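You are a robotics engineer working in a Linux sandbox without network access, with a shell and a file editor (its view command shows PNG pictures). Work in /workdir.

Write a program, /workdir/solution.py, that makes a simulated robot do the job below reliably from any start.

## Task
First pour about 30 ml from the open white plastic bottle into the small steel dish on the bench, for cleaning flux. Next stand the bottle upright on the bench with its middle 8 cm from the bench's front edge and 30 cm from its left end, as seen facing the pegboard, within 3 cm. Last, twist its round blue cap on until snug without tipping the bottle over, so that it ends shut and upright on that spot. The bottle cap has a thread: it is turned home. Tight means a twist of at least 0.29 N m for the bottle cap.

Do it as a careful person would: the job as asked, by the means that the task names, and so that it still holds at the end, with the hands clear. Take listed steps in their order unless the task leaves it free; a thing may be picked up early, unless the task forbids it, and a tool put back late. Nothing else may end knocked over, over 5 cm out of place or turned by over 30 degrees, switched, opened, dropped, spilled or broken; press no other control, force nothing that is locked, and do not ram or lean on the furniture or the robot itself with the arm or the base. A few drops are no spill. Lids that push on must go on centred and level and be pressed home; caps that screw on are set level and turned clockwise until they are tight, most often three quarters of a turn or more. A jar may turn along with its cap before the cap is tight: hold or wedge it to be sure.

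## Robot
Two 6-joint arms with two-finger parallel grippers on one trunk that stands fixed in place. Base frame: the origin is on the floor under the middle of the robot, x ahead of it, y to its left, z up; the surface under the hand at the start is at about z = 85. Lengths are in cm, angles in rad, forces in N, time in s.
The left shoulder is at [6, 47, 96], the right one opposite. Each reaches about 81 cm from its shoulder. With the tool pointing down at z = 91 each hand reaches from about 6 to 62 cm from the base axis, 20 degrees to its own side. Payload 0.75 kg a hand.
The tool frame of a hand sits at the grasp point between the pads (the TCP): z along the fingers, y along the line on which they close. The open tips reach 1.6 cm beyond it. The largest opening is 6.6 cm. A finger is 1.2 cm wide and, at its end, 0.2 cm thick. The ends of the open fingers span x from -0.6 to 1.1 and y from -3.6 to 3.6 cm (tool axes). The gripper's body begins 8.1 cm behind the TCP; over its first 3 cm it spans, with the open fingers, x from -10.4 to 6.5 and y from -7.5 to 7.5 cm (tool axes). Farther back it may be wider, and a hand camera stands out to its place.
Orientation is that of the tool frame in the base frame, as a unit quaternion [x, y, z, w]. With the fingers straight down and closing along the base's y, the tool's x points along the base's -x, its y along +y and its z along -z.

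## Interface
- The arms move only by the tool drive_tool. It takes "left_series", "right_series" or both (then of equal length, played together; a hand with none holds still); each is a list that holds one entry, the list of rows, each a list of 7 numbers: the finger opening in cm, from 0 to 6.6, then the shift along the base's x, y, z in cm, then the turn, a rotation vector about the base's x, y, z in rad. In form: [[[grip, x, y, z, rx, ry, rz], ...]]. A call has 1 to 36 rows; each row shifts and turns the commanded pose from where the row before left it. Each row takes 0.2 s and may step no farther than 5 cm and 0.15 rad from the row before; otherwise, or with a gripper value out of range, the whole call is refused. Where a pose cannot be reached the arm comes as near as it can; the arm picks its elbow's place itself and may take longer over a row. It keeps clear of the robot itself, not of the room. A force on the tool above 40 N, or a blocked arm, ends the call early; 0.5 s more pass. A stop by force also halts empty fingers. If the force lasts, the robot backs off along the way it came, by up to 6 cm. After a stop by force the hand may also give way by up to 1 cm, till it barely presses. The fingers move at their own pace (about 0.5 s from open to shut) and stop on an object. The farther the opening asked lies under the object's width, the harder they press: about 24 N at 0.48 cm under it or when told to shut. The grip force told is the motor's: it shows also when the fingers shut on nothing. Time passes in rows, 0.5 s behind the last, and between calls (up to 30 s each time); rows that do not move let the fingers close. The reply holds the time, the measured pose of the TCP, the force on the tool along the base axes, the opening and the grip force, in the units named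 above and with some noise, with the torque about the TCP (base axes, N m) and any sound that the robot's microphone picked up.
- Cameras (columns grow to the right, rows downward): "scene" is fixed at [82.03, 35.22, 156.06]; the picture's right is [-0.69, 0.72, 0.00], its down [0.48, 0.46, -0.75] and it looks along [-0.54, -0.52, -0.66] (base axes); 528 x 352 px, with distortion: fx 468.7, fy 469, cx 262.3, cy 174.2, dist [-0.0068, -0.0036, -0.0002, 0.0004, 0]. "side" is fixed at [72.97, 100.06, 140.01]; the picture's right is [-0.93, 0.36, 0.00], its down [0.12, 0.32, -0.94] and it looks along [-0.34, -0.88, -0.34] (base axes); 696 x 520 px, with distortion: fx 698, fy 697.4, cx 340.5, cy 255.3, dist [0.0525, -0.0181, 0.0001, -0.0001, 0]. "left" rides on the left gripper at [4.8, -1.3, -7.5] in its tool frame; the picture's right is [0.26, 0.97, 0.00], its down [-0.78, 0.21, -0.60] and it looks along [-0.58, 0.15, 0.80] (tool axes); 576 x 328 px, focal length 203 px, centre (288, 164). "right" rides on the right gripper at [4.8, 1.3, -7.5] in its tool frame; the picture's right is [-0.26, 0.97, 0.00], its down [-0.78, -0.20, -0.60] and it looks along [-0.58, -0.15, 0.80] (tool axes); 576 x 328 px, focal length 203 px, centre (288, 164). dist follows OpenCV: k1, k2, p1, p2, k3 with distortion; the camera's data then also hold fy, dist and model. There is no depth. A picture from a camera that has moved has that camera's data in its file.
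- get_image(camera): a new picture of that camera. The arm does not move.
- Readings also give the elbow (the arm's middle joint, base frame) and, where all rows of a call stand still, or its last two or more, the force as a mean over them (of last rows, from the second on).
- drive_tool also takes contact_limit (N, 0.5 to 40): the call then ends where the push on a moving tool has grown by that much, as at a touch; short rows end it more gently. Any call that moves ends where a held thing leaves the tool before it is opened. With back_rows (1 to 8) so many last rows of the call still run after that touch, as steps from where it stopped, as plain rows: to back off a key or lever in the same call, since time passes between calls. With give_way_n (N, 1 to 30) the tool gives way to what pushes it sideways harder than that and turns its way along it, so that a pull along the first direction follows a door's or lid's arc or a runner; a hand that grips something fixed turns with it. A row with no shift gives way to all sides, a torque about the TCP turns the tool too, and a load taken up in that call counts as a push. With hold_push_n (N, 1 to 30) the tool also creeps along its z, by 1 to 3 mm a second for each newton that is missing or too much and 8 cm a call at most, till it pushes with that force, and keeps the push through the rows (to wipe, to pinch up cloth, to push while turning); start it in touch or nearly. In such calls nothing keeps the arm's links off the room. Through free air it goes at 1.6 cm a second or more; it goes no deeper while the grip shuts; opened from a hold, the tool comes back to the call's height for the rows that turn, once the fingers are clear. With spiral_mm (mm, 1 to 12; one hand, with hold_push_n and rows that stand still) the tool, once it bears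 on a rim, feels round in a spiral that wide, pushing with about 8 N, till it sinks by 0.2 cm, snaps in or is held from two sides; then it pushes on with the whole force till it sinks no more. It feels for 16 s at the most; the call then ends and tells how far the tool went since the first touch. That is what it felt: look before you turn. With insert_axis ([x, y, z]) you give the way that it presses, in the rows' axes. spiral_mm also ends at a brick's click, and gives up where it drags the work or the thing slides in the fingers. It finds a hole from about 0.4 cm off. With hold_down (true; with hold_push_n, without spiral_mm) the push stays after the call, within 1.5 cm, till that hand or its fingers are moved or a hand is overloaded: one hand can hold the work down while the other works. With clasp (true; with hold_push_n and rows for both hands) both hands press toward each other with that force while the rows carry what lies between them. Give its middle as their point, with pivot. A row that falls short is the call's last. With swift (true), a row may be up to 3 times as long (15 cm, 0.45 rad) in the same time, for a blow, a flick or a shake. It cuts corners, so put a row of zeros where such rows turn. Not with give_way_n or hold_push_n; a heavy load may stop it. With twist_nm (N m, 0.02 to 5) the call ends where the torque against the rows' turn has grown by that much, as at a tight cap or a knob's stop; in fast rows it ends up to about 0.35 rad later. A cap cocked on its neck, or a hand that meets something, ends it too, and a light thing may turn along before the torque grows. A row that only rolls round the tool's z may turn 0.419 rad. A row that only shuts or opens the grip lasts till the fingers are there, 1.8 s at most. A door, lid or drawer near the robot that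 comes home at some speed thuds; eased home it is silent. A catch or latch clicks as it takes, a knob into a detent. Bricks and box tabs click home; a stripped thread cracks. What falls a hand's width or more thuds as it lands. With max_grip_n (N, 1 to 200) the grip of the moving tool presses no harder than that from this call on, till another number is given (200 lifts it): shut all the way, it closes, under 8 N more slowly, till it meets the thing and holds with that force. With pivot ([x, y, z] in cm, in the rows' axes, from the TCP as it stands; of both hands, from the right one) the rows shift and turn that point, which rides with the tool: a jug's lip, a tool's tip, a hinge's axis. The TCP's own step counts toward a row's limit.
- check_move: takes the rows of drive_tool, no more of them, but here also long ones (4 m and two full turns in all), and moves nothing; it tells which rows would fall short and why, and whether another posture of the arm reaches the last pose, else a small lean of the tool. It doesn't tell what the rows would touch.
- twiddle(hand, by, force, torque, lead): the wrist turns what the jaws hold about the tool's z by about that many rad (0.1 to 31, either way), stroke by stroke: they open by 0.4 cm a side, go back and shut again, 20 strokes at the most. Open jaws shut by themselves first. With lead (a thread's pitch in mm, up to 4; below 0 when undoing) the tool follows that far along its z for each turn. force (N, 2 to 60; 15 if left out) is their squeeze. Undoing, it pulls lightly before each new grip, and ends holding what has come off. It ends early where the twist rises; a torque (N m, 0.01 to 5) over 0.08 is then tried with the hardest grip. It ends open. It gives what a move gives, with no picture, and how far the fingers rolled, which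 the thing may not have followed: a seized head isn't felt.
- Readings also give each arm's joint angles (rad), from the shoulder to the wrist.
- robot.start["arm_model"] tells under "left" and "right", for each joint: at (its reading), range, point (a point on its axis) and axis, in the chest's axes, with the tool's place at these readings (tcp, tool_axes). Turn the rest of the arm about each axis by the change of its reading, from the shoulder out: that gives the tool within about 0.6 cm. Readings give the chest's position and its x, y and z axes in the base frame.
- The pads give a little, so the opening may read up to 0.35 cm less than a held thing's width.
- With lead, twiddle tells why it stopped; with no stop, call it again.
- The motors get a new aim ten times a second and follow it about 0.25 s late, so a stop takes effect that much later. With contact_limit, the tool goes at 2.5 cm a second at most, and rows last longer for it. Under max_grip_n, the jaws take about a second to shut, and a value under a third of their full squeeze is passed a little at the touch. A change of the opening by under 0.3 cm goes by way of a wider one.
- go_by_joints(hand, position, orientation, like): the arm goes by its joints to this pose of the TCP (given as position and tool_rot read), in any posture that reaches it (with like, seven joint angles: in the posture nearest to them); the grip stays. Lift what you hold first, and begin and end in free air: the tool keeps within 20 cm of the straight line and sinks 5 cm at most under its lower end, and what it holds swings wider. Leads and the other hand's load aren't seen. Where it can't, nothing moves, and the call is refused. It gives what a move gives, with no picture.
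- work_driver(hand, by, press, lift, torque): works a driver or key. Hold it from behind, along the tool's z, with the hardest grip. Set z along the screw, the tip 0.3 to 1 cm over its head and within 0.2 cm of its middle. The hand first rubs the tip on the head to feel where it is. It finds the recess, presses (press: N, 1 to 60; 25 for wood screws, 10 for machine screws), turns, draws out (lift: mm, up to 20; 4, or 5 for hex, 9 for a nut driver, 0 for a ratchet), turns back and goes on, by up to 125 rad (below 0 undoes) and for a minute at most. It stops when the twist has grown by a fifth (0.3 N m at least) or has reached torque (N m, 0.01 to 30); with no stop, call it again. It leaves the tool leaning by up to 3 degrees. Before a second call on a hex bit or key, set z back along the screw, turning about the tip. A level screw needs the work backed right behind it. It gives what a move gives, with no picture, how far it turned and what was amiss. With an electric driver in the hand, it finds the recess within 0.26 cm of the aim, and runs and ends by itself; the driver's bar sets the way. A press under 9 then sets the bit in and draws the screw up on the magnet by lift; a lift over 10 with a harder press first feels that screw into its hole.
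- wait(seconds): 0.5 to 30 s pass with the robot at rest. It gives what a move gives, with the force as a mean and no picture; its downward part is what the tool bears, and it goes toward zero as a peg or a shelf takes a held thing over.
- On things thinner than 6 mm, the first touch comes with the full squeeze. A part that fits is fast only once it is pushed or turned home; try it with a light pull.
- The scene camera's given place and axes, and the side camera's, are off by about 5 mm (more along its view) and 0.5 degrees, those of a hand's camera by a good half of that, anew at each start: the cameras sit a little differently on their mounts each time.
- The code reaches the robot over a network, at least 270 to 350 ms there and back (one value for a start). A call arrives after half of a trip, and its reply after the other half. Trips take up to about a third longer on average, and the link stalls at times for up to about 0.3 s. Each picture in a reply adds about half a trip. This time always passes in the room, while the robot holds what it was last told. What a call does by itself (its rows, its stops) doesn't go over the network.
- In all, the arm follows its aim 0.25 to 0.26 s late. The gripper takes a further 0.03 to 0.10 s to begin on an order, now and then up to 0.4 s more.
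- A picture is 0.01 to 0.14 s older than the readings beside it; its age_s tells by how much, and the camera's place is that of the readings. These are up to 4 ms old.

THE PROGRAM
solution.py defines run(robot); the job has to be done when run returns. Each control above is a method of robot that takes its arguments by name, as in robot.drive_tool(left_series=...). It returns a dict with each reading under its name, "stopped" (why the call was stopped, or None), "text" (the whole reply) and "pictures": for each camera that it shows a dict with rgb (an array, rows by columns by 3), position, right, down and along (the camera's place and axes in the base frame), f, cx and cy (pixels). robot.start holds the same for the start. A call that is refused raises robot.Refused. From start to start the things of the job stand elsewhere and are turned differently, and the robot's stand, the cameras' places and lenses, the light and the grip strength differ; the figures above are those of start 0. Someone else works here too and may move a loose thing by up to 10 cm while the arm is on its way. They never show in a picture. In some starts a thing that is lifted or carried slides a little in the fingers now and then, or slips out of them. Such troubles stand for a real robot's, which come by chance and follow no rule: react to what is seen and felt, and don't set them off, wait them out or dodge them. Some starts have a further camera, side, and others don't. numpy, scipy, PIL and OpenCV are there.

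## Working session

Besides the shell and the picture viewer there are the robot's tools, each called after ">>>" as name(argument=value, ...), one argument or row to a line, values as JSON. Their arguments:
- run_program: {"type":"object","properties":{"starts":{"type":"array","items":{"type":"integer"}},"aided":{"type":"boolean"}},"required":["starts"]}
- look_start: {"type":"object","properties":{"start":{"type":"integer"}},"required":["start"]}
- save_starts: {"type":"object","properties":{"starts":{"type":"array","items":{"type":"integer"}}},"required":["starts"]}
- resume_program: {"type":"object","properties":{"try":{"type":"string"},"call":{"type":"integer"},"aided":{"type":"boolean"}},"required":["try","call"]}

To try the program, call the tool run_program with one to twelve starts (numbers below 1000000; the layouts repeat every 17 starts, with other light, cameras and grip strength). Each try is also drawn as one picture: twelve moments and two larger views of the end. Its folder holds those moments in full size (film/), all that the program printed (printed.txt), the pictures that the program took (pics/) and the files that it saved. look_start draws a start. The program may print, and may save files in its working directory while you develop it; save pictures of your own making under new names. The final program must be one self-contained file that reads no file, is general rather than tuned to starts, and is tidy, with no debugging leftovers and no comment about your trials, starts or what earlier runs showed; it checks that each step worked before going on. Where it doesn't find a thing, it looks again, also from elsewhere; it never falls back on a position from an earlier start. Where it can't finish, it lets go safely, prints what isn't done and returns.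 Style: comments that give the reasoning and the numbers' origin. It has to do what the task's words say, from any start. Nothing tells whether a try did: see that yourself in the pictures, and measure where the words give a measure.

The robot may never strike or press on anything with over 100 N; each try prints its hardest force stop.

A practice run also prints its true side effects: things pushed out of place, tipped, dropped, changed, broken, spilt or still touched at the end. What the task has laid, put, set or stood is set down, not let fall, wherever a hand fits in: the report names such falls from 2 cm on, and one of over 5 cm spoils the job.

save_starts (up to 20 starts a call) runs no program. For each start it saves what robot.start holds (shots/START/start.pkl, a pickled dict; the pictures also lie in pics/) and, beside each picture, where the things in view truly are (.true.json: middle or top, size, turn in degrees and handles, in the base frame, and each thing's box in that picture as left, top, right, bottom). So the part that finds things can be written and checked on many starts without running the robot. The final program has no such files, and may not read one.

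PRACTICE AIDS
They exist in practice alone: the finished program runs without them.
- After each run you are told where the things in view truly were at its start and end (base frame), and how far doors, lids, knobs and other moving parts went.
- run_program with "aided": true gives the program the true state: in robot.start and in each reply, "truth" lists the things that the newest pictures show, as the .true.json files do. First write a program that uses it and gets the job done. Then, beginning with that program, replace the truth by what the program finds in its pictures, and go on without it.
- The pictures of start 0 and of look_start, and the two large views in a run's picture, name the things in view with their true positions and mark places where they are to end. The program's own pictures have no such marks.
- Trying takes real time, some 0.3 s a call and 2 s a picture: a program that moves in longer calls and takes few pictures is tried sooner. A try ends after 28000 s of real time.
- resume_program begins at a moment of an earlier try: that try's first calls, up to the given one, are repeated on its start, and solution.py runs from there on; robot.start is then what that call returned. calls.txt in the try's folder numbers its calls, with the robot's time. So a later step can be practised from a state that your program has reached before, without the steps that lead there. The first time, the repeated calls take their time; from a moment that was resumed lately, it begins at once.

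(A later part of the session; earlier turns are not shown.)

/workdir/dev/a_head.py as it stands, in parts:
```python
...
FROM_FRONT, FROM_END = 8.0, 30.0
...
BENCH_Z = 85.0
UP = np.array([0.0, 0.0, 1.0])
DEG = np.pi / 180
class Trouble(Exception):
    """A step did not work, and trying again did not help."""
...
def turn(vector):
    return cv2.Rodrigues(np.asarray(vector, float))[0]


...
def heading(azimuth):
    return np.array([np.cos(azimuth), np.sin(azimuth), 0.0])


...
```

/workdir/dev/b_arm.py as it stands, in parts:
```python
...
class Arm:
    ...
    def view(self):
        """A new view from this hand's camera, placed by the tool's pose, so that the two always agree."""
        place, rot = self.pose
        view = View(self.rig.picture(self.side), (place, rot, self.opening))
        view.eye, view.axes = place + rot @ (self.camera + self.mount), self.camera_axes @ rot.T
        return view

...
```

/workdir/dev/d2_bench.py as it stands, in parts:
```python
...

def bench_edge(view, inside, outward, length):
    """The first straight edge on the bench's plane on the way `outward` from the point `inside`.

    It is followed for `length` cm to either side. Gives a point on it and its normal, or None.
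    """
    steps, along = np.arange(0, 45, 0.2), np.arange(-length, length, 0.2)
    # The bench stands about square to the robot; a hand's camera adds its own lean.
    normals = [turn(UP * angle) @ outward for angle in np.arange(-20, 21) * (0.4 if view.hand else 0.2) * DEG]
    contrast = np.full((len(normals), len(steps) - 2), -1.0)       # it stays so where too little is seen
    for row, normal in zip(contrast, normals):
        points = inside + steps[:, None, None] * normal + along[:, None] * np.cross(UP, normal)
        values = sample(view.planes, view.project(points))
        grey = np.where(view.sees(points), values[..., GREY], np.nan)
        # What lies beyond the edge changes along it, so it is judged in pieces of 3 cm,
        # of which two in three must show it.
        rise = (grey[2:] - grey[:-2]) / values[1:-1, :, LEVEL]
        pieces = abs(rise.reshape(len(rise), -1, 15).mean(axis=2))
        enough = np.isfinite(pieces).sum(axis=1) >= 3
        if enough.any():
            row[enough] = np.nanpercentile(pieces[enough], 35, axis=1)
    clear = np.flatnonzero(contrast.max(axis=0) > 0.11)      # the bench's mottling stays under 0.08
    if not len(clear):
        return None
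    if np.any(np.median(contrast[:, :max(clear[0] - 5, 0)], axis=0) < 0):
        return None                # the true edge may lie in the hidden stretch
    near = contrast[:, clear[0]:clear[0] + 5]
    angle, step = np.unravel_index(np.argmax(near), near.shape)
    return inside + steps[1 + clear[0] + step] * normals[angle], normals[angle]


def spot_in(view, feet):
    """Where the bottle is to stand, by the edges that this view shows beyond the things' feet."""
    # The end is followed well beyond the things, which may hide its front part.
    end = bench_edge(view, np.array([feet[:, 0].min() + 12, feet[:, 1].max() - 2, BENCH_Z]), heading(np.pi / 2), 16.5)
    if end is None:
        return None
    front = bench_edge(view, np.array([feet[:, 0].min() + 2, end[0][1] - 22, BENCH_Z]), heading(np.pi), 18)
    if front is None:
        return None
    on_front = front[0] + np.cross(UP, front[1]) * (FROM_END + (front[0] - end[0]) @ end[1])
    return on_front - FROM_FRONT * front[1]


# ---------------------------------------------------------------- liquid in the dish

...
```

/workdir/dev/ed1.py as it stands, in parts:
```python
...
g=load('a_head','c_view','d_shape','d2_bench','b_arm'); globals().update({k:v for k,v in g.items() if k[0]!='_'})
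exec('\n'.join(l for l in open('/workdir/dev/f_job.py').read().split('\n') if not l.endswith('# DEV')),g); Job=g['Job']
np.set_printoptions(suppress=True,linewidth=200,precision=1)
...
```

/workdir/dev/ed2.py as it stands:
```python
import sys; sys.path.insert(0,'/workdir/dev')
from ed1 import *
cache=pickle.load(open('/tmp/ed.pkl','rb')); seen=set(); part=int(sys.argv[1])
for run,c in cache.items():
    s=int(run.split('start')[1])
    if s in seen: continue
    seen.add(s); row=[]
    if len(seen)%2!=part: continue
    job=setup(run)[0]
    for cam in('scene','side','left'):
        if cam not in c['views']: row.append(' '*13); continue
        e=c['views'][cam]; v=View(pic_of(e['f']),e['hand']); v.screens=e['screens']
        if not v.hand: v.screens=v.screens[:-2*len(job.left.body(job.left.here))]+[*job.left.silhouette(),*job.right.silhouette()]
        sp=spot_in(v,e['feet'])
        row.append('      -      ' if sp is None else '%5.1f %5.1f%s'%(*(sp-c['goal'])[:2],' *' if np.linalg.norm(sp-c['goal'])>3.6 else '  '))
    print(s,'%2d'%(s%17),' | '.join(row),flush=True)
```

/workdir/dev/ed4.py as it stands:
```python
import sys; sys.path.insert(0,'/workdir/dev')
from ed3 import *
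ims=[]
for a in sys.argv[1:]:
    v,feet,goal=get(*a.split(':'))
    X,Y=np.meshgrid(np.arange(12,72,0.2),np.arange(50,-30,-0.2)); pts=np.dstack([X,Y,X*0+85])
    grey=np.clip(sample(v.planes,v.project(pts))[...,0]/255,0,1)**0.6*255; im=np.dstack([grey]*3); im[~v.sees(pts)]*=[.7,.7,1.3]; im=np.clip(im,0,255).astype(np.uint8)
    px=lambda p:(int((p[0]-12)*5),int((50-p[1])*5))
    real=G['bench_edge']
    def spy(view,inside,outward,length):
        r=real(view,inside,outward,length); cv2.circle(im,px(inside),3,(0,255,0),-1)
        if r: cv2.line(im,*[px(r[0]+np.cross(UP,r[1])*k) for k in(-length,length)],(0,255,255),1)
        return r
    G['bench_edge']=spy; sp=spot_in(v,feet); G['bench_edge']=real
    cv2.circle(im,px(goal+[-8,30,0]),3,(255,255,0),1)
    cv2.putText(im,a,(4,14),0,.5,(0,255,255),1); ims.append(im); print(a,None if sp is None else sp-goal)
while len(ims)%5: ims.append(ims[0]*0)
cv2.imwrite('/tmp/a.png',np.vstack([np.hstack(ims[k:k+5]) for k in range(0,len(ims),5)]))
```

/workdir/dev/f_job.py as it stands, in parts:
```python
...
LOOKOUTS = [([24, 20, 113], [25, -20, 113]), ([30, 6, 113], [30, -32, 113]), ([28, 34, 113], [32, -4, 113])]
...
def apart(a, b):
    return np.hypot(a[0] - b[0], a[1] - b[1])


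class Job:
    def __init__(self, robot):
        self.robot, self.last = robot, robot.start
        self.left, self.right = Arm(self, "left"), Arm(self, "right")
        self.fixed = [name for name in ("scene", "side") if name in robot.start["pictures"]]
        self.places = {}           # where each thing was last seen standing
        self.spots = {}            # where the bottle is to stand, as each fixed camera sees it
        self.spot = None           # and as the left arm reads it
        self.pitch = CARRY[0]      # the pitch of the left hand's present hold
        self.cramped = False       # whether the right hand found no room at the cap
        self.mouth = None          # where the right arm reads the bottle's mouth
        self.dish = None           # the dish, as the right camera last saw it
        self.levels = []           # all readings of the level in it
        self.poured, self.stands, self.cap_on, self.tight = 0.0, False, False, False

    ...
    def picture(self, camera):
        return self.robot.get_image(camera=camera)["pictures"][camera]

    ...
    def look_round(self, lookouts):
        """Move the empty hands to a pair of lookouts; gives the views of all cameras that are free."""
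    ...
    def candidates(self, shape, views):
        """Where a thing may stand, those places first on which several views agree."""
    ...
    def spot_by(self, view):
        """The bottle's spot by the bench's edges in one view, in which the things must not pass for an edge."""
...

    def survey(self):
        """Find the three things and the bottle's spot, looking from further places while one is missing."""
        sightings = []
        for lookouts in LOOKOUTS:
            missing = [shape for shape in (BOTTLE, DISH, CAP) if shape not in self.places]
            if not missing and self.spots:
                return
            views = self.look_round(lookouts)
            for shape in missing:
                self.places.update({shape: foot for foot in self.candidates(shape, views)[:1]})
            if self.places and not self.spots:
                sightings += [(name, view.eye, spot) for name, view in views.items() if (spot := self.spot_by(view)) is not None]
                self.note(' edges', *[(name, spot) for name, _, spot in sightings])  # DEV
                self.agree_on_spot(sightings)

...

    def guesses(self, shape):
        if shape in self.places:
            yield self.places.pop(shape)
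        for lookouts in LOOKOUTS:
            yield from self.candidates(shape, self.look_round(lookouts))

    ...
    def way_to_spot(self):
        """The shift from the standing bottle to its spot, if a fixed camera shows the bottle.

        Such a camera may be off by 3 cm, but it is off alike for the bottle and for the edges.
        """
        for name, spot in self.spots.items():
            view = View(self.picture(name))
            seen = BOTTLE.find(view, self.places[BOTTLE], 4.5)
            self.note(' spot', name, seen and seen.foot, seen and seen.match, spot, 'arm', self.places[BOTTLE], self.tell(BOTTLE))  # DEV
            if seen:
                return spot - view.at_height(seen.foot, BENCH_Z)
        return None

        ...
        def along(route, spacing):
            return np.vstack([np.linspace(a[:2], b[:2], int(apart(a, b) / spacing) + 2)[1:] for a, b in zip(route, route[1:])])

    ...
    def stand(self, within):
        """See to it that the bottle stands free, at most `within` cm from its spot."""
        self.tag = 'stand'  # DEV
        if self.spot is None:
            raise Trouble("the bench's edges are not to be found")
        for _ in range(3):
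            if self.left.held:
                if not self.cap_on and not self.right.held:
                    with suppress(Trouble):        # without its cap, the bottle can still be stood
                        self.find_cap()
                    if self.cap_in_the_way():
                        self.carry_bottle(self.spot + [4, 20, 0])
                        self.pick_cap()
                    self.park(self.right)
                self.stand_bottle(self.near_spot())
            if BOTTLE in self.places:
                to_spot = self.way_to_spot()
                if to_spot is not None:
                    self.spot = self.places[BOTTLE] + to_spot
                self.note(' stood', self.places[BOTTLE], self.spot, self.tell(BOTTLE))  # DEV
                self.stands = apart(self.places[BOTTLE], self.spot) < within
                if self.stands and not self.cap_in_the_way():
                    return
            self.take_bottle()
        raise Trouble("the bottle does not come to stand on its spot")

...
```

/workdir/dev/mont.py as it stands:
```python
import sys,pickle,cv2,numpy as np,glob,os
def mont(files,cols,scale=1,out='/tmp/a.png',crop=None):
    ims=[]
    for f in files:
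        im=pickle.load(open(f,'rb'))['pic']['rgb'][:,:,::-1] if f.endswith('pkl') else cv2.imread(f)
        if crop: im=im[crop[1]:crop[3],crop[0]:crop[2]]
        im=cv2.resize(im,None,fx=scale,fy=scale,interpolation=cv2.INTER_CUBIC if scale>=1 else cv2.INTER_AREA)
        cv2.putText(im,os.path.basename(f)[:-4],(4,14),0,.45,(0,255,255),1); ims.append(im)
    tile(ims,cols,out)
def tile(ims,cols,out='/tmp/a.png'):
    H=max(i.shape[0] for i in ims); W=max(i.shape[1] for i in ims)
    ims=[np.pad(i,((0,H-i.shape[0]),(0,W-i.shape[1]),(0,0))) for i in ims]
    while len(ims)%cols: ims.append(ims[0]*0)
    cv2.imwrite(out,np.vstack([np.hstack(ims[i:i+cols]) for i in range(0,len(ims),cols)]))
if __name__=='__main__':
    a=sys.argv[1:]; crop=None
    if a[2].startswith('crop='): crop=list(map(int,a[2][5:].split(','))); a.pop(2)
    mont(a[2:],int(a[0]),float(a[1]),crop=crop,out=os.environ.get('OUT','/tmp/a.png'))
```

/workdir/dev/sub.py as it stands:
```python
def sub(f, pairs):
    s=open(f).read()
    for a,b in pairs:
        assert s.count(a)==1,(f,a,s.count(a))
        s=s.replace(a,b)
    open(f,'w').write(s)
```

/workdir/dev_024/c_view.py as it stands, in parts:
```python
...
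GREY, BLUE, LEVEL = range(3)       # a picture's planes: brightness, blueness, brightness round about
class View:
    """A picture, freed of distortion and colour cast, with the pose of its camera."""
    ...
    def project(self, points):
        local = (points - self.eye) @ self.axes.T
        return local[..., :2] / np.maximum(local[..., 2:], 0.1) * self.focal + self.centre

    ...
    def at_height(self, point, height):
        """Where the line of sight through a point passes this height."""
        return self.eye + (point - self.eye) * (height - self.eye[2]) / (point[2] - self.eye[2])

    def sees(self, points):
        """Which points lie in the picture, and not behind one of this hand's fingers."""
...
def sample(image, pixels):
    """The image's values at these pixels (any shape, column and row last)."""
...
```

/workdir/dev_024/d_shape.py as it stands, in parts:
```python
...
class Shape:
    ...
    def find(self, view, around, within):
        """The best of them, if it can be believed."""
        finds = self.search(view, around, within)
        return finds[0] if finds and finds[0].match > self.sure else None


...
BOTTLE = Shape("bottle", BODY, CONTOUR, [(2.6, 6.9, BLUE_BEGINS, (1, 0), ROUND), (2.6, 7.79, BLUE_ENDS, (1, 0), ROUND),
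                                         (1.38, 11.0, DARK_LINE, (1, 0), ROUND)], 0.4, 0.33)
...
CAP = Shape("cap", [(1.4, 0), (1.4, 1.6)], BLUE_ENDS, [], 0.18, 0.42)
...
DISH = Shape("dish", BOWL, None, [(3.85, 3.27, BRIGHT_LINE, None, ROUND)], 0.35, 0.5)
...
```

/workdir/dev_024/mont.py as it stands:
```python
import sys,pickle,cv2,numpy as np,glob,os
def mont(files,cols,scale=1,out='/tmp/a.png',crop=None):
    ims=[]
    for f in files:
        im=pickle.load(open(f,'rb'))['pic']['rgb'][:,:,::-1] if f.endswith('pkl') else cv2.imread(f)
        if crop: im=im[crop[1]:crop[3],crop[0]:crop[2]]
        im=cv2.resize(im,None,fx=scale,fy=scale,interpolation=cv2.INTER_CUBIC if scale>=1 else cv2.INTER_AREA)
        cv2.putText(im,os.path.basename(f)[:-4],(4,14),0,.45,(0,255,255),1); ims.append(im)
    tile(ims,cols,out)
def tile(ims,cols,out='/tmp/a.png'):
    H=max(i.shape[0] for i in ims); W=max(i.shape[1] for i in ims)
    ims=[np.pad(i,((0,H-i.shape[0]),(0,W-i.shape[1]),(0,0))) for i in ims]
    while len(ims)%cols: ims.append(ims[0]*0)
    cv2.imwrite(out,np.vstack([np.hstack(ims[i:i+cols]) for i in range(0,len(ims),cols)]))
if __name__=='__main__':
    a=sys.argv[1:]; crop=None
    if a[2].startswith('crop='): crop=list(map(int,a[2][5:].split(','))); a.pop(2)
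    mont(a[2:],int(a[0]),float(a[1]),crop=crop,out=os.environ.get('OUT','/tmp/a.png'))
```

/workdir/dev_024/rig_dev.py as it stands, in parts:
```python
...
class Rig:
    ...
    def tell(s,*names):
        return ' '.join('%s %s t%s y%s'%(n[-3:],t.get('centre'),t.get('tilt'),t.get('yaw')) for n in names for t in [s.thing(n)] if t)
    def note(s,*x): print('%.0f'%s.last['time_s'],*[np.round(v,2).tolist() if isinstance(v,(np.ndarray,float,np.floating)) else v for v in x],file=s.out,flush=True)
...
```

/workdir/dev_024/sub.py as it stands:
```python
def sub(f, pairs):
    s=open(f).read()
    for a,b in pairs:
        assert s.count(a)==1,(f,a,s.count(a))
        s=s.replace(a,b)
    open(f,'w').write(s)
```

View /tmp/a.png

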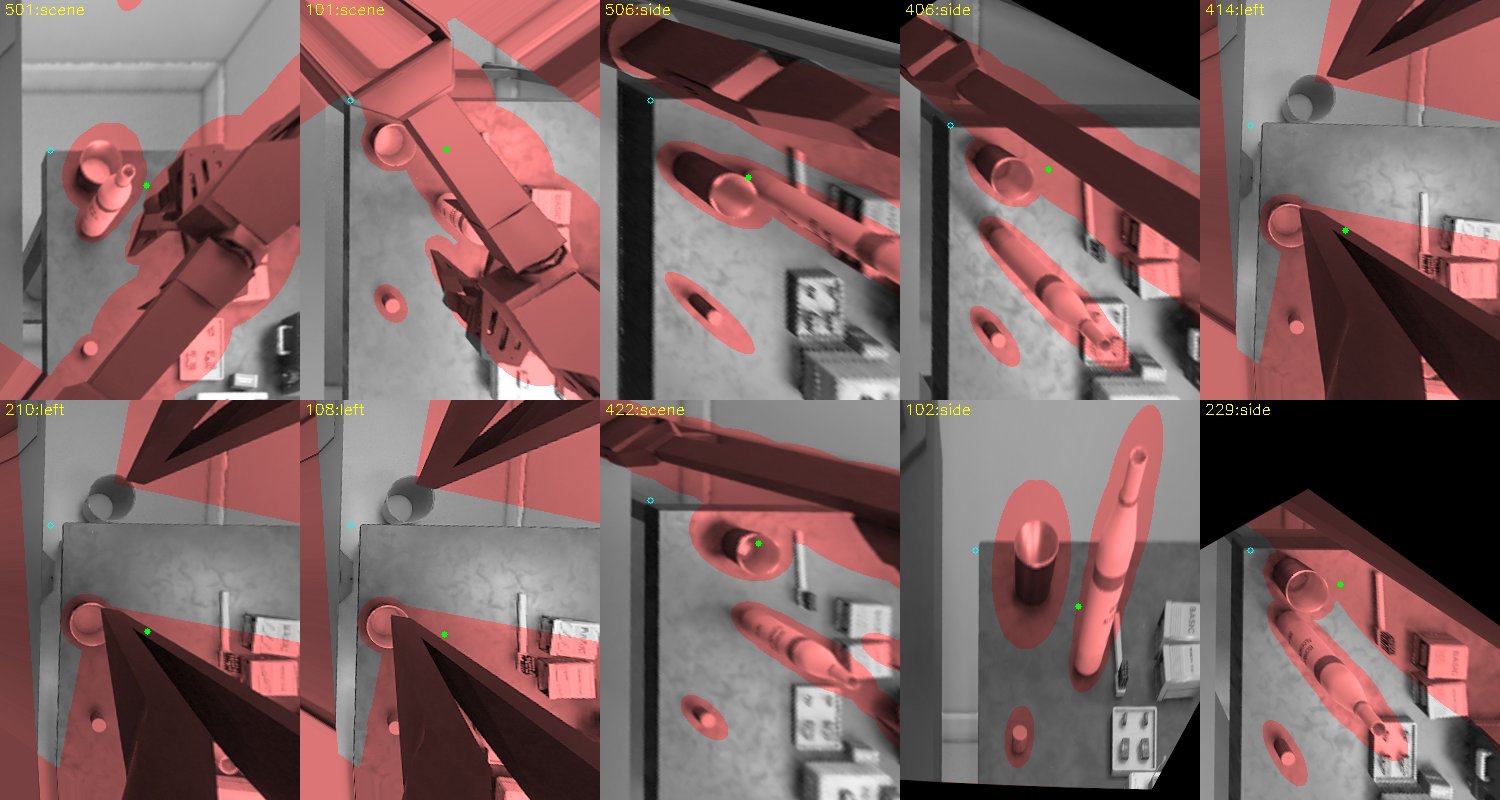

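```bash
cd /workdir && python3 - <<'E'
import re
s=open('dev/d2_bench.py').read()
a=s.index("    contrast = np.full("); b=s.index("    angle, step = np.unravel_index")
s=s[:a]+'''    points = inside + np.array([steps[:, None, None] * normal + along[:, None] * np.cross(UP, normal) for normal in normals])
    values = sample(view.planes, view.project(points))
    grey = np.where([view.sees(some) for some in points], values[..., GREY], np.nan)
    rise = (grey[:, 2:] - grey[:, :-2]) / values[:, 1:-1, :, LEVEL]
    # What lies beyond the edge changes along it, so it is judged in pieces of 3 cm,
    # of which two in three must show it. Hidden pieces are sorted to the end.
    pieces = np.sort(abs(rise.reshape(*rise.shape[:2], -1, 15).mean(axis=-1)))
    counts = np.isfinite(pieces).sum(axis=-1)
    contrast = np.take_along_axis(pieces, counts[..., None] // 3, axis=-1)[..., 0]
    plain = contrast < 0.11        # the bench's mottling stays under 0.08
    sure = np.where(~plain & (counts >= 3), contrast, 0)
    clear = np.flatnonzero(sure.any(axis=0))
    # The fixed cameras give the measure, so they must see plain bench all the way to the edge.
    if not len(clear) or not (view.hand or plain[:, :max(clear[0] - 5, 0)].all()):
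        return None
    near = sure[:, clear[0]:clear[0] + 5]
'''+s[b:]
s=s.replace("feet[:, 1].max() - 2, BENCH_Z]), heading(np.pi / 2), 16.5)","feet[:, 1].max(), BENCH_Z]), heading(np.pi / 2), 16.5)")
open('dev/d2_bench.py','w').write(s)
E
export OMP_NUM_THREADS=1 OPENBLAS_NUM_THREADS=1
time (python3 dev/ed2.py 0 > /tmp/e0.txt & python3 dev/ed2.py 1 > /tmp/e1.txt; wait); sort -n /tmp/e0.txt /tmp/e1.txt | paste - -
```

```text
101 16       -       |  -0.3  -0.0   |  -0.1   0.4  	102  0  -1.1   0.0   |       -       |   0.4   2.0  
103  1   1.2  -0.3   |       -       |   0.4  -1.6  	104  2   0.7  -0.2   |   0.0   0.0   |  -2.7  -0.4  
105  3  -0.6  -1.0   |  -0.6  -0.4   |  -1.0   0.1  	106  4   0.2  -1.7   |  -0.2  -0.7   |  -0.9   0.1  
107  5  -0.5   0.6   |   1.5   0.7   |  -1.8  -0.6  	108  6   0.2  -1.6   |   0.0  -0.7   |   0.9   0.3  
109  7   1.0  -2.2   |   0.6  -0.6   |  -1.8  -1.6  	110  8   0.8  -0.1   |       -       |   0.3   0.1  
111  9   1.5  -0.3   |       -       |  -0.7   0.4  	112 10   0.5   0.1   |   0.5  -8.5 * |  -0.1  -0.8  
204  0  -1.1  -0.6   |  -0.7   0.8   |  -2.2   1.1  	205  1   0.4   0.2   |   0.2  -0.6   |   0.7  -0.6  
207  3   0.7   0.6   |   0.2   1.2   |  -1.1   0.2  	210  6   0.8  -0.8   |  -0.1   0.2   |   4.7   1.8 *
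212  8       -       |   0.2   1.0   |   0.7   0.2  	213  9       -       |   0.1  -4.1 * |  -0.2   1.4  
215 11  -0.9   1.1   |   0.2  -0.2   |  -0.1  -0.4  	216 12  -0.0  -0.3   |   0.1  -0.1   |  -0.3  -0.0  
217 13   0.3   0.3   |   0.1  -0.3   |   1.1  -0.1  	218 14   0.7  -0.1   |   0.3   0.3   |  -0.2   0.6  
219 15  -0.6   0.8   |   0.2   0.0   |  -0.4  -1.4  	220 16   1.0  -0.0   |   0.8  -0.0   |  -0.1   0.4  
221  0  -0.1  -1.1   |  -0.6   1.5   |   0.0   2.0  	222  1  -0.5  -0.1   |   0.4   1.0   |   1.0  -0.7  
223  2   0.9   0.6   |   0.4  -0.4   |  -2.9  -0.6  	224  3   0.8  -0.1   |  -0.0   0.3   |  -1.2  -0.0  
225  4  -0.4  -1.3   |   0.2  -0.5   |  -0.4   0.2  	226  5  -0.5  -0.5   |  -0.1   0.2   |  -1.9  -0.6  
227  6   0.9   0.7   |  -0.3  -0.6   |   4.4   1.8 *	228  7   0.1  -1.5   |       -       |  -1.3  -2.8  
229  8   0.4   1.6   |       -       |   0.3  -0.1  	230  9  -0.3  -0.3   |  -0.6  -0.7   |  -0.6   1.1  
300 11   1.3   0.4   |  -0.1   0.1   |  -0.2   0.2  	301 12   0.9   0.7   |  -0.6  -1.1   |  -0.5  -0.2  
302 13       -       |   0.1   0.4   |   1.2   0.1  	303 14  -0.1   0.4   |   0.6  -0.4   |  -0.6   0.8  
304 15   0.1  -0.7   |       -       |   0.4  -1.0  	305 16   0.3   0.5   |   0.2  -0.6   |  -0.6   0.3  
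306  0   1.5  -0.5   |  -0.4   0.6   |   0.2   1.9  	307  1       -       |   0.4   1.3   |   1.0  -1.3  
308  2   0.4  -1.1   |   0.0  -0.1   |  -3.4  -0.6  	309  3   0.4  -1.1   |  -0.4  -0.7   |  -1.3   0.3  
310  4   1.9   1.4   |   0.1   0.6   |  -0.3   0.3  	311  5  -0.7  -0.0   |   0.5  -1.9   |  -1.9  -0.5  
320 14  -0.2   0.4   |  -0.3  -0.1   |  -0.2   0.4  	322 16   1.2  -1.1   |   0.6  -0.4   |  -0.1   0.1  
336 13  -1.5  -0.3   |   0.2   0.5   |   1.3   1.0  	337 14   0.5   0.2   |  -1.2   0.6   |   0.0   0.6  
341  1  -2.5  -1.1   |       -       |   1.1  -1.0  	343  3  -0.4  -0.5   |  -0.2  -2.0   |  -1.1  -0.2  
345  5   0.7   1.5   |  -0.1  -1.4   |  -1.0  -0.7  	348  8       -       |       -       |   0.3   0.4  
351 11   0.8  -0.3   |   0.3   0.6   |  -0.4  -0.0  	400  9       -       |  -1.1   1.1   |  -1.0   0.4  
401 10   0.2  -0.2   |       -       |   0.3  -1.0  	402 11  -0.5  -0.5   |   0.1  -0.5   |  -0.4  -0.1  
403 12  -0.6   0.0   |   0.6   0.4   |  -0.5   0.1  	404 13   0.2   0.1   |   0.3  -0.2   |   1.2   1.4  
405 14   0.8  -0.1   |  -0.8  -0.3   |  -0.6   1.3  	406 15       -       |       -       |   0.1  -1.6  
407 16   0.8   0.2   |   1.2   0.1   |  -0.3   0.4  	408  0   0.4   0.9   |   0.1   0.5   |  -1.4  11.9 *
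409  1   0.6   0.2   |       -       |   0.7  -0.9  	410  2   0.1   0.3   |   1.3   0.4   |  -3.5  -0.7  
411  3   0.1   0.3   |   0.1  -0.7   |  -1.2   0.3  	412  4  -0.9   0.6   |  -0.9   0.4   |  -0.9   0.4  
413  5  -0.2   0.1   |  -0.5   0.3   |  -2.2  -0.1  	414  6  -0.6   0.2   |       -       |   4.6   1.8 *
415  7  -0.7   0.4   |  -1.8  -0.7   |  -2.3  -2.1  	416  8  -0.0  -0.3   |       -       |   0.3  -2.6  
417  9  -0.2   0.8   |  -0.3   1.2   |  -0.5   0.6  	418 10   0.1   0.7   |   0.0   0.9   |  -0.0  -1.1  
419 11   0.6  -1.4   |   0.7  -0.3   |  -0.1  -0.3  	420 12   0.2   0.3   |   0.3  -0.3   |  -0.7  -0.4  
421 13       -       |   0.6  -0.0   |   1.3   1.1  	422 14       -       |  -0.2  -0.6   |  -0.6   0.2  
423 15  -1.2   1.1   |  -0.6   0.8   |   0.5  -1.7  	500  7   0.3   0.5   |  -0.6  -0.2   |  -2.0  -2.6  
501  8       -       |  -0.5  -0.2   |  -3.3  29.8 *	502  9   0.8   0.7   |  -0.7   1.3   |  -0.7   0.5  
503 10  -0.5  -1.3   |  -0.0  -1.4   |   0.3  -0.3  	504 11   0.2   1.2   |   0.3  -0.2   |  -0.0  -0.8  
505 12   0.5   1.0   |       -       |  -0.5  -0.0  	506 13       -       |       -       |   1.1   0.6  
507 14  -0.0   0.4   |  -0.6  -0.1   |   0.1   0.6  	508 15   0.7   0.0   |  -1.4  -0.0   |  -0.1  -1.0  
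509 16   0.0  -0.5   |   0.5  -0.4   |  -0.8  -0.0  	510  0   0.6   1.1   |  -0.4   0.2   |  -2.2   1.1  
511  1  -0.7   0.9   |  -0.2  -0.4   |   0.7  -0.9  	
real	4m19.919s
user	8m8.776s
sys	0m22.752s
```

```bash
cd /workdir && python3 dev/ed4.py 112:side 408:left 213:side 414:left 416:left 348:scene 406:scene 506:scene 302:scene 400:scene
```

```text
112:side [ 0.5 -8.5  0. ]
408:left [-1.4 11.9  0. ]
213:side [ 0.1 -4.1  0. ]
414:left [4.6 1.8 0. ]
416:left [ 0.3 -2.6  0. ]
348:scene None
406:scene None
506:scene None
302:scene None
400:scene None
```

View /tmp/a.png

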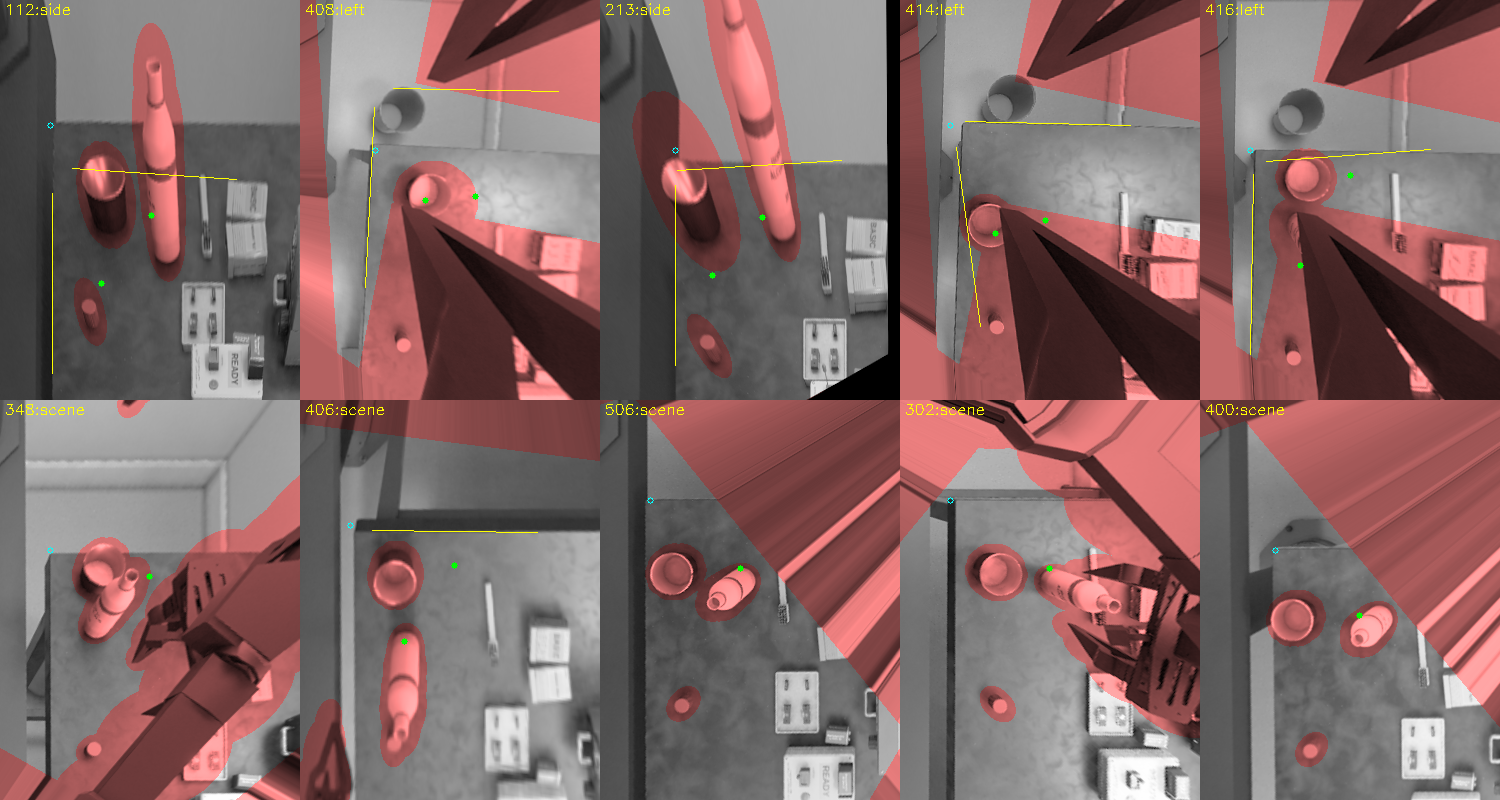

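```bash
cd /workdir && python3 - <<'E'
s=open('dev/d2_bench.py').read()
a=s.index("def bench_edge("); b=s.index("# ---------------------------------------------------------------- liquid")
s=s[:a]+'''def bench_edge(view, inside, outward, length, askew):
    """The first straight edge on the bench's plane on the way `outward` from the point `inside`.

    It is followed for `length` cm to either side, and may lie `askew` by that angle.
    Gives a point on it and its normal, or None.
    """
    steps, along = np.arange(0, 45, 0.2), np.linspace(-length, length, 10 * length)
    normals = [turn(UP * angle) @ outward for angle in np.linspace(-askew, askew, 21)]
    points = inside + np.array([steps[:, None, None] * normal + along[:, None] * np.cross(UP, normal) for normal in normals])
    values = sample(view.planes, view.project(points))
    grey = np.where([view.sees(some) for some in points], values[..., GREY], np.nan)
    rise = (grey[:, 2:] - grey[:, :-2]) / values[:, 1:-1, :, LEVEL]
    # What lies beyond the edge changes along it, so it is judged in pieces of 1.6 cm,
    # of which two in three must show it. Hidden pieces are sorted to the end.
    pieces = np.sort(abs(rise.reshape(*rise.shape[:2], -1, 8).mean(axis=-1)))
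    counts = np.isfinite(pieces).sum(axis=-1)
    contrast = np.take_along_axis(pieces, counts[..., None] // 3, axis=-1)[..., 0]
    plain = contrast < 0.11        # the bench's mottling stays under 0.08
    sure = np.where(~plain & (counts >= 4), contrast, 0)
    clear = np.flatnonzero(sure.any(axis=0))
    slack = 4 + int(length * askew / 0.2)      # a line at the wrong angle meets the edge that many steps early
    # The fixed cameras give the measure, so they must see plain bench all the way to the edge.
    if not len(clear) or not (view.hand or plain[:, :max(clear[0] - slack, 0)].all()):
        return None
    near = sure[:, clear[0]:clear[0] + slack]
    angle, step = np.unravel_index(np.argmax(near), near.shape)
    return inside + steps[1 + clear[0] + step] * normals[angle], normals[angle]


def spot_in(view, feet):
    """Where the bottle is to stand, by the edges that this view shows beyond the things' feet."""
    # The bench stands about square to the robot; a hand's camera adds its own lean.
    lean = 4 * DEG * bool(view.hand)
    front = bench_edge(view, np.array([feet[:, 0].min(), feet[:, 1].max() - 20, BENCH_Z]), heading(np.pi), 20, 4 * DEG + lean)
    if front is None:
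        return None
    middle, leftward = front[0], np.cross(front[1], UP)
    end = bench_edge(view, middle + 20 * leftward - 16.5 * front[1], leftward, 16, DEG + lean)
    if end is None:
        return None
    return middle + leftward * ((end[0] - middle) @ end[1] - FROM_END) - FROM_FRONT * front[1]


'''+s[b:]
open('dev/d2_bench.py','w').write(s)
E
sed -i 's/def spy(view,inside,outward,length):/def spy(view,inside,outward,length,askew):/; s/real(view,inside,outward,length);/real(view,inside,outward,length,askew);/' dev/ed4.py
export OMP_NUM_THREADS=1 OPENBLAS_NUM_THREADS=1
time (python3 dev/ed2.py 0 > /tmp/e0.txt & python3 dev/ed2.py 1 > /tmp/e1.txt; wait); sort -n /tmp/e0.txt /tmp/e1.txt | paste - -
```

```text
101 16       -       |  -0.3  -0.1   |  -0.0   0.5  	102  0  -1.1  -0.1   |       -       |  -1.8   1.1  
103  1   1.2  -0.2   |   0.5   0.2   |  -0.5  -2.2  	104  2   0.7  -0.4   |       -       |  -2.7  -0.5  
105  3  -0.6  -0.3   |  -0.7  -0.4   |  -1.0   0.3  	106  4   0.2  -1.9   |  -0.1  -0.6   |  -1.0   0.4  
107  5  -0.6   0.5   |   1.4   1.1   |  -1.8  -0.9  	108  6   0.0  -1.5   |   0.2  -0.3   |   1.0   0.3  
109  7   0.5  -1.9   |       -       |  -1.8  -1.8  	110  8   0.9  -0.0   |       -       |   0.4   0.2  
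111  9   1.5  -0.6   |  -0.5  -0.9   |  -0.5   0.9  	112 10   0.5   0.0   |   0.6   0.7   |  -0.1  -1.0  
204  0  -1.3  -0.8   |  -0.6   0.9   |  -2.2   1.1  	205  1   0.4   0.3   |   0.0  -0.7   |  -1.3  -2.4  
207  3   0.6   0.4   |   0.2   0.9   |  -1.2   0.2  	210  6   0.8  -1.0   |  -0.0   0.2   |   1.6   0.4  
212  8  -0.7  -0.8   |   0.0   0.6   |   0.7   0.1  	213  9  -1.4  -0.5   |   0.1  -2.3   |  -0.5   0.9  
215 11  -0.9   0.5   |   0.2  -0.2   |  -0.2  -0.2  	216 12  -0.2  -0.2   |   0.0  -0.3   |  -0.3  -0.1  
217 13   0.3   0.2   |   0.2  -0.3   |   1.0   0.5  	218 14   0.6  -0.0   |   0.3   0.2   |  -0.1   0.9  
219 15  -0.6   0.9   |   0.2  -0.0   |  -0.2  -1.4  	220 16   1.0  -0.1   |   0.8  -0.3   |  -0.2   0.8  
221  0  -0.2  -0.9   |  -0.6   1.4   |  -1.8   1.0  	222  1  -0.5   0.1   |   0.4   1.0   |  -1.1  -1.9  
223  2   0.8   0.5   |   0.4  -0.5   |  -2.9  -0.6  	224  3   0.8  -0.4   |  -0.0   0.2   |  -1.1   0.2  
225  4  -0.3  -0.5   |   0.2  -0.3   |  -0.6   0.2  	226  5  -0.4  -0.4   |  -0.1   0.0   |  -1.8  -0.9  
227  6   0.8   0.6   |       -       |   0.7   0.6  	228  7   0.4  -1.1   |       -       |  -1.2  -2.7  
229  8   0.4   0.9   |       -       |   0.3  -0.0  	230  9  -0.1  -0.3   |  -0.4  -0.5   |  -0.8   0.9  
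300 11   1.3   0.1   |  -1.7   0.1   |  -0.3  -0.1  	301 12       -       |  -0.5  -1.0   |  -0.5  -0.2  
302 13   0.9  -0.0   |   0.3   0.2   |   1.1   0.6  	303 14  -0.1   0.4   |   0.4  -0.1   |  -0.7   1.0  
304 15   0.0  -1.1   |       -       |   0.3  -1.2  	305 16   0.3   0.5   |   0.2  -0.6   |  -0.6   0.5  
306  0   1.3  -0.4   |  -0.3   0.4   |  -2.0   0.9  	307  1  -0.8   0.1   |   0.4   1.1   |  -0.3  -2.0  
308  2   0.6  -1.0   |  -0.2  -0.2   |  -3.4  -0.7  	309  3  -0.8  -1.0   |  -0.2   0.3   |  -1.2   0.4  
310  4   1.9   1.4   |   0.1  -0.0   |  -0.4  -0.2  	311  5  -0.5  -0.1   |   0.5  -1.8   |  -1.8  -0.6  
320 14  -0.2   0.3   |  -0.3  -0.1   |  -0.2   0.1  	322 16   1.1  -1.2   |   0.6  -0.1   |  -0.1  -0.0  
336 13  -1.5  -0.5   |   0.3   0.5   |   1.3   0.5  	337 14   0.5   0.2   |  -1.1   0.6   |   0.1   0.3  
341  1  -2.5  -1.0   |  -1.1  -1.0   |  -0.7  -2.5  	343  3  -0.5  -0.4   |  -0.2  -1.8   |  -0.9   0.3  
345  5   0.6   0.9   |  -0.0   0.3   |  -1.0  -0.8  	348  8  -0.0  -0.5   |       -       |   0.3   0.6  
351 11   0.8  -0.7   |   0.3   0.4   |  -0.3  -0.1  	400  9  -0.3   0.8   |  -1.1   1.1   |  -0.9   0.4  
401 10   0.1  -0.3   |  -0.2  -1.1   |   0.3  -1.0  	402 11  -0.5  -0.5   |  -0.0  -0.5   |  -0.4  -0.2  
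403 12  -0.7  -0.2   |   0.7   0.5   |  -0.6  -0.5  	404 13   0.2   0.3   |   0.3  -0.2   |   1.3   0.4  
405 14   0.8  -0.1   |  -0.7   0.1   |  -0.5   1.3  	406 15   0.7  -1.0   |       -       |   0.0  -1.6  
407 16   0.8   0.1   |   1.3   0.3   |  -0.4   0.1  	408  0   0.6   0.9   |   0.1   0.5   |  -2.0   0.8  
409  1   0.6   0.3   |       -       |  -1.1  -1.8  	410  2   0.1   0.4   |   1.3   0.3   |  -3.4  -0.4  
411  3   0.2   2.1   |  -1.7  -0.7   |  -1.3   0.0  	412  4  -0.8   0.6   |  -0.9   0.4   |  -0.8   0.7  
413  5  -0.3  -0.0   |  -0.5   0.2   |  -2.2  -0.5  	414  6  -0.7   0.5   |       -       |   1.1   0.2  
415  7  -0.5   0.6   |       -       |  -2.2  -2.2  	416  8  -0.1   0.0   |       -       |   0.3   0.1  
417  9  -0.1   0.9   |  -0.2   1.3   |  -0.5   0.6  	418 10   0.0  -0.1   |  -1.6   0.9   |   0.1  -1.2  
419 11   0.7  -0.7   |   0.6  -0.1   |  -0.1  -0.3  	420 12   0.3  -0.5   |   0.2  -0.2   |  -0.7  -0.6  
421 13   0.0  -0.4   |   0.5  -0.2   |   1.4   0.5  	422 14   1.7  -2.1   |  -0.2  -0.8   |  -0.5   0.4  
423 15  -1.2   1.2   |  -0.6   0.5   |   0.4  -1.2  	500  7   0.2   0.3   |  -0.7  -0.3   |  -2.0  -2.4  
501  8  -0.7   0.1   |  -0.6  -0.0   |   0.1   0.4  	502  9   0.5   0.8   |  -0.8   1.4   |  -1.3  -8.4 *
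503 10  -0.5  -1.5   |  -0.2  -1.9   |   0.3  -0.5  	504 11   0.2   1.2   |   0.3  -0.2   |  -0.2  -0.4  
505 12   0.6   1.0   |  -0.1   0.3   |  -0.3  -0.2  	506 13  -1.0   0.3   |       -       |   1.0   0.9  
507 14  -0.0   0.4   |  -0.7  -0.4   |   0.1   0.8  	508 15   0.6   0.5   |  -1.4  -0.1   |  -0.2  -1.0  
509 16  -0.1  -0.4   |   0.5  -0.1   |  -0.8   0.2  	510  0   0.6   1.0   |  -0.3  -0.0   |  -2.2   1.0  
511  1  -0.9  -0.1   |  -0.2   0.5   |  -1.3  -1.8  	
real	3m12.930s
user	6m0.757s
sys	0m9.029s
```

```bash
cd /workdir && python3 - <<'E'
import sys
sys.path.insert(0,'dev')
from sub import sub
sub('dev/d2_bench.py',[("""    near = sure[:, clear[0]:clear[0] + slack]
    angle, step = np.unravel_index(np.argmax(near), near.shape)
    return inside + steps[1 + clear[0] + step] * normals[angle], normals[angle]
""","""    angle = np.argmax(sure[:, clear[0]:clear[0] + slack].max(axis=1))
    first = np.argmax(sure[angle] > 0)         # the top's lower edge may follow, and show more clearly
    step = first + np.argmax(sure[angle, first:first + 4])
    return inside + steps[1 + step] * normals[angle], normals[angle]
""")])
sub('dev/ed2.py',[("        sp=spot_in(v,e['feet'])\n","""        sp=spot_in(v,e['feet'])
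        k=[i for i in (2,0,1) if e['found'][i]][:1]
        if sp is not None and k and not v.hand: sp=sp-(v.at_height(e['feet'][k[0]],85)-c['true'][k[0]])
"""),("np.linalg.norm(sp-c['goal'])>3.6","np.linalg.norm(sp-c['goal'])>(3.6 if v.hand else 1)")])
E
export OMP_NUM_THREADS=1 OPENBLAS_NUM_THREADS=1
time (python3 dev/ed2.py 0 > /tmp/e0.txt & python3 dev/ed2.py 1 > /tmp/e1.txt; wait); sort -n /tmp/e0.txt /tmp/e1.txt | grep '\*\|^[0-9]* *[0-9]*  *- '; sort -n /tmp/e0.txt /tmp/e1.txt | awk -F'|' '{if($2 ~ /  -  /) n++} END {print n, "side none"}'
```

```text
101 16       -       |   0.1  -0.1   |  -0.0   0.5  
106  4   0.0   1.0   |   0.1   1.1 * |  -1.0   0.4  
111  9   0.1  -0.3   |   0.2   1.2 * |  -0.5   0.9  
213  9   0.0   0.5   |   0.1  -1.2 * |  -0.5   0.9  
215 11  -0.0   0.1   |   0.1   1.0 * |  -0.2  -0.2  
301 12       -       |  -0.1   0.7   |  -0.5  -0.2  
311  5   0.1   0.1   |   0.2  -1.0 * |  -1.8  -0.6  
343  3   0.2   0.1   |  -0.1  -1.3 * |  -0.9   0.3  
411  3  -0.4   1.0 * |  -0.1   0.8   |  -1.3   0.0  
422 14   0.0   0.4   |   0.1   1.4 * |  -0.5   0.4  
502  9   0.1   0.2   |  -0.0   0.6   |  -1.3  -8.4 *
511  1   0.4  -1.3 * |   0.0  -0.0   |  -1.3  -1.8  
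15 side none
real	2m40.207s
user	5m5.656s
sys	0m7.937s
```

```bash
cd /workdir && python3 - <<'E'
s=open('dev/f_job.py').read()
a=s.index("    def survey(self):"); b=s.index("    def guesses(self, shape):")
s=s[:a]+'''    def sight_spot(self, views):
        """Believe the spot only where two cameras that stand apart see it within their errors (7 cm in all).

        A line on the floor or the wall may pass for an edge, but from elsewhere it seems to lie elsewhere.
        """
        self.sightings += [(name, view.eye, spot) for name, view in views.items() if (spot := self.spot_by(view)) is not None]
        agreed = [(name, spot) for name, eye, spot in self.sightings
                  if any(apart(eye, other_eye) > 10 and apart(spot, other) < 7 for _, other_eye, other in self.sightings)]
        self.note(' edges', *[(name, spot) for name, _, spot in self.sightings], len(agreed))  # DEV
        self.spots = {name: spot for name, spot in agreed if name in self.fixed}
        if agreed:
            self.spot = np.median(list(self.spots.values()) or [spot for _, spot in agreed], axis=0)

    def survey(self):
        """Find the three things and the bottle's spot, looking from further places while one is missing."""
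        for lookouts in LOOKOUTS:
            missing = [shape for shape in (BOTTLE, DISH, CAP) if shape not in self.places]
            if not missing and self.spots:
                return
            views = self.look_round(lookouts)
            for shape in missing:
                self.places.update({shape: foot for foot in self.candidates(shape, views)[:1]})
            if self.places and not self.spots:
                self.sight_spot(views)

'''+s[b:]
open('dev/f_job.py','w').write(s)
import sys
sys.path.insert(0,'dev')
from sub import sub
sub('dev/f_job.py',[("""        self.spots = {}            # where the bottle is to stand, as each fixed camera sees it
""","""        self.sightings = []        # each camera's name and place when it saw where the bottle is to stand
        self.spots = {}            # that spot, as the fixed cameras see it
"""),
("""        for name, spot in self.spots.items():
            view = View(self.picture(name))
            seen = BOTTLE.find(view, self.places[BOTTLE], 4.5)
            self.note(' spot', name, seen and seen.foot, seen and seen.match, spot, 'arm', self.places[BOTTLE], self.tell(BOTTLE))  # DEV
            if seen:
                return spot - view.at_height(seen.foot, BENCH_Z)
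""","""        for name in self.fixed:
            view = View(self.picture(name))
            seen = BOTTLE.find(view, self.places[BOTTLE], 4.5)
            if seen and name not in self.spots:        # what hid the edges may have moved by now
                self.sight_spot({name: view})
            self.note(' spot', name, seen and seen.foot, seen and seen.match, self.spots.get(name), 'arm', self.places[BOTTLE], self.tell(BOTTLE))  # DEV
            if seen and name in self.spots:
                return self.spots[name] - view.at_height(seen.foot, BENCH_Z)
"""),
("""        if self.spot is None:
            raise Trouble("the bench's edges are not to be found")
""","""        if self.spot is None:
            self.survey()
        if self.spot is None:
            raise Trouble("the bench's edges are not to be found")
""")])
E
cd runs/042_start501/pics; ls *_right.png | awk -F_ '$1>=230 && $1<=460' | sort -n | tr '\n' ' '
```

```text
232_right.png 242_right.png 253_right.png 264_right.png 274_right.png 288_right.png 329_right.png 333_right.png 336_right.png 339_right.png 352_right.png 355_right.png 357_right.png 359_right.png 363_right.png 371_right.png 380_right.png 394_right.png 404_right.png 414_right.png 425_right.png 436_right.png 446_right.png 458_right.png 
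```

```bash
cd /workdir && python3 - <<'E'
import sys
sys.path.insert(0,'dev')
from sub import sub
sub('dev/f_job.py',[("""        if agreed:
            self.spot = np.median(list(self.spots.values()) or [spot for _, spot in agreed], axis=0)
""","""        if agreed and self.spot is None:
            self.spot = agreed[0][1]
""")])
E
P=runs/042_start501/pics; python3 dev/mont.py 3 0.86 $P/232_right.png $P/242_right.png $P/253_right.png $P/264_right.png $P/274_right.png $P/288_right.png $P/363_right.png $P/371_right.png $P/380_right.png; for n in 222 232 242 253 264 274 288 363 371 380 394 404; do cat $P/${n}_right.json 2>/dev/null | cut -c1-170; echo; done
```

```text
{"position": [34.76, -19.26, 96.47], "right": [0.0539, -0.9985, 0.0048], "down": [-0.8086, -0.0409, 0.587], "along": [-0.586, -0.0355, -0.8095], "f": 203.4, "cx": 288.0, 

{"position": [33.67, 7.87, 110.71], "right": [0.3585, -0.9169, -0.1754], "down": [-0.8379, -0.3989, 0.3727], "along": [-0.4117, 0.0133, -0.9112], "f": 203.4, "cx": 288.0,

{"position": [33.61, 8.25, 108.99], "right": [0.3545, -0.9236, -0.1461], "down": [-0.8323, -0.3829, 0.4008], "along": [-0.4261, -0.0205, -0.9045], "f": 203.4, "cx": 288.0

{"position": [33.97, 8.07, 108.58], "right": [0.3491, -0.926, -0.1433], "down": [-0.8379, -0.3769, 0.3948], "along": [-0.4195, -0.0178, -0.9075], "f": 203.4, "cx": 288.0,

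{"position": [33.69, 8.0, 108.6], "right": [0.3475, -0.9277, -0.1363], "down": [-0.837, -0.3725, 0.4009], "along": [-0.4227, -0.0252, -0.906], "f": 203.4, "cx": 288.0, "c

{"position": [33.67, 7.83, 109.38], "right": [0.3488, -0.9263, -0.1425], "down": [-0.8355, -0.3763, 0.4007], "along": [-0.4247, -0.0207, -0.905], "f": 203.4, "cx": 288.0,

{"position": [33.44, 7.97, 108.74], "right": [0.3494, -0.9259, -0.1434], "down": [-0.8426, -0.3775, 0.3842], "along": [-0.4099, -0.0135, -0.9121], "f": 203.4, "cx": 288.0

{"position": [33.23, 5.23, 114.03], "right": [0.3526, -0.924, -0.1482], "down": [-0.8141, -0.381, 0.4384], "along": [-0.4615, -0.0339, -0.8865], "f": 203.4, "cx": 288.0, 

{"position": [33.41, 7.72, 110.34], "right": [0.3464, -0.9253, -0.1546], "down": [-0.8344, -0.3791, 0.3999], "along": [-0.4286, -0.0096, -0.9034], "f": 203.4, "cx": 288.0

{"position": [33.89, 7.76, 108.52], "right": [0.3443, -0.9288, -0.1367], "down": [-0.8378, -0.3698, 0.4018], "along": [-0.4238, -0.0237, -0.9055], "f": 203.4, "cx": 288.0

{"position": [33.32, 7.9, 108.49], "right": [0.3502, -0.9265, -0.1375], "down": [-0.8342, -0.3753, 0.404], "along": [-0.4259, -0.0267, -0.9044], "f": 203.4, "cx": 288.0, 

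{"position": [33.35, 8.04, 108.49], "right": [0.3433, -0.9295, -0.1346], "down": [-0.8347, -0.3676, 0.4101], "along": [-0.4307, -0.0284, -0.902], "f": 203.4, "cx": 288.0,
```

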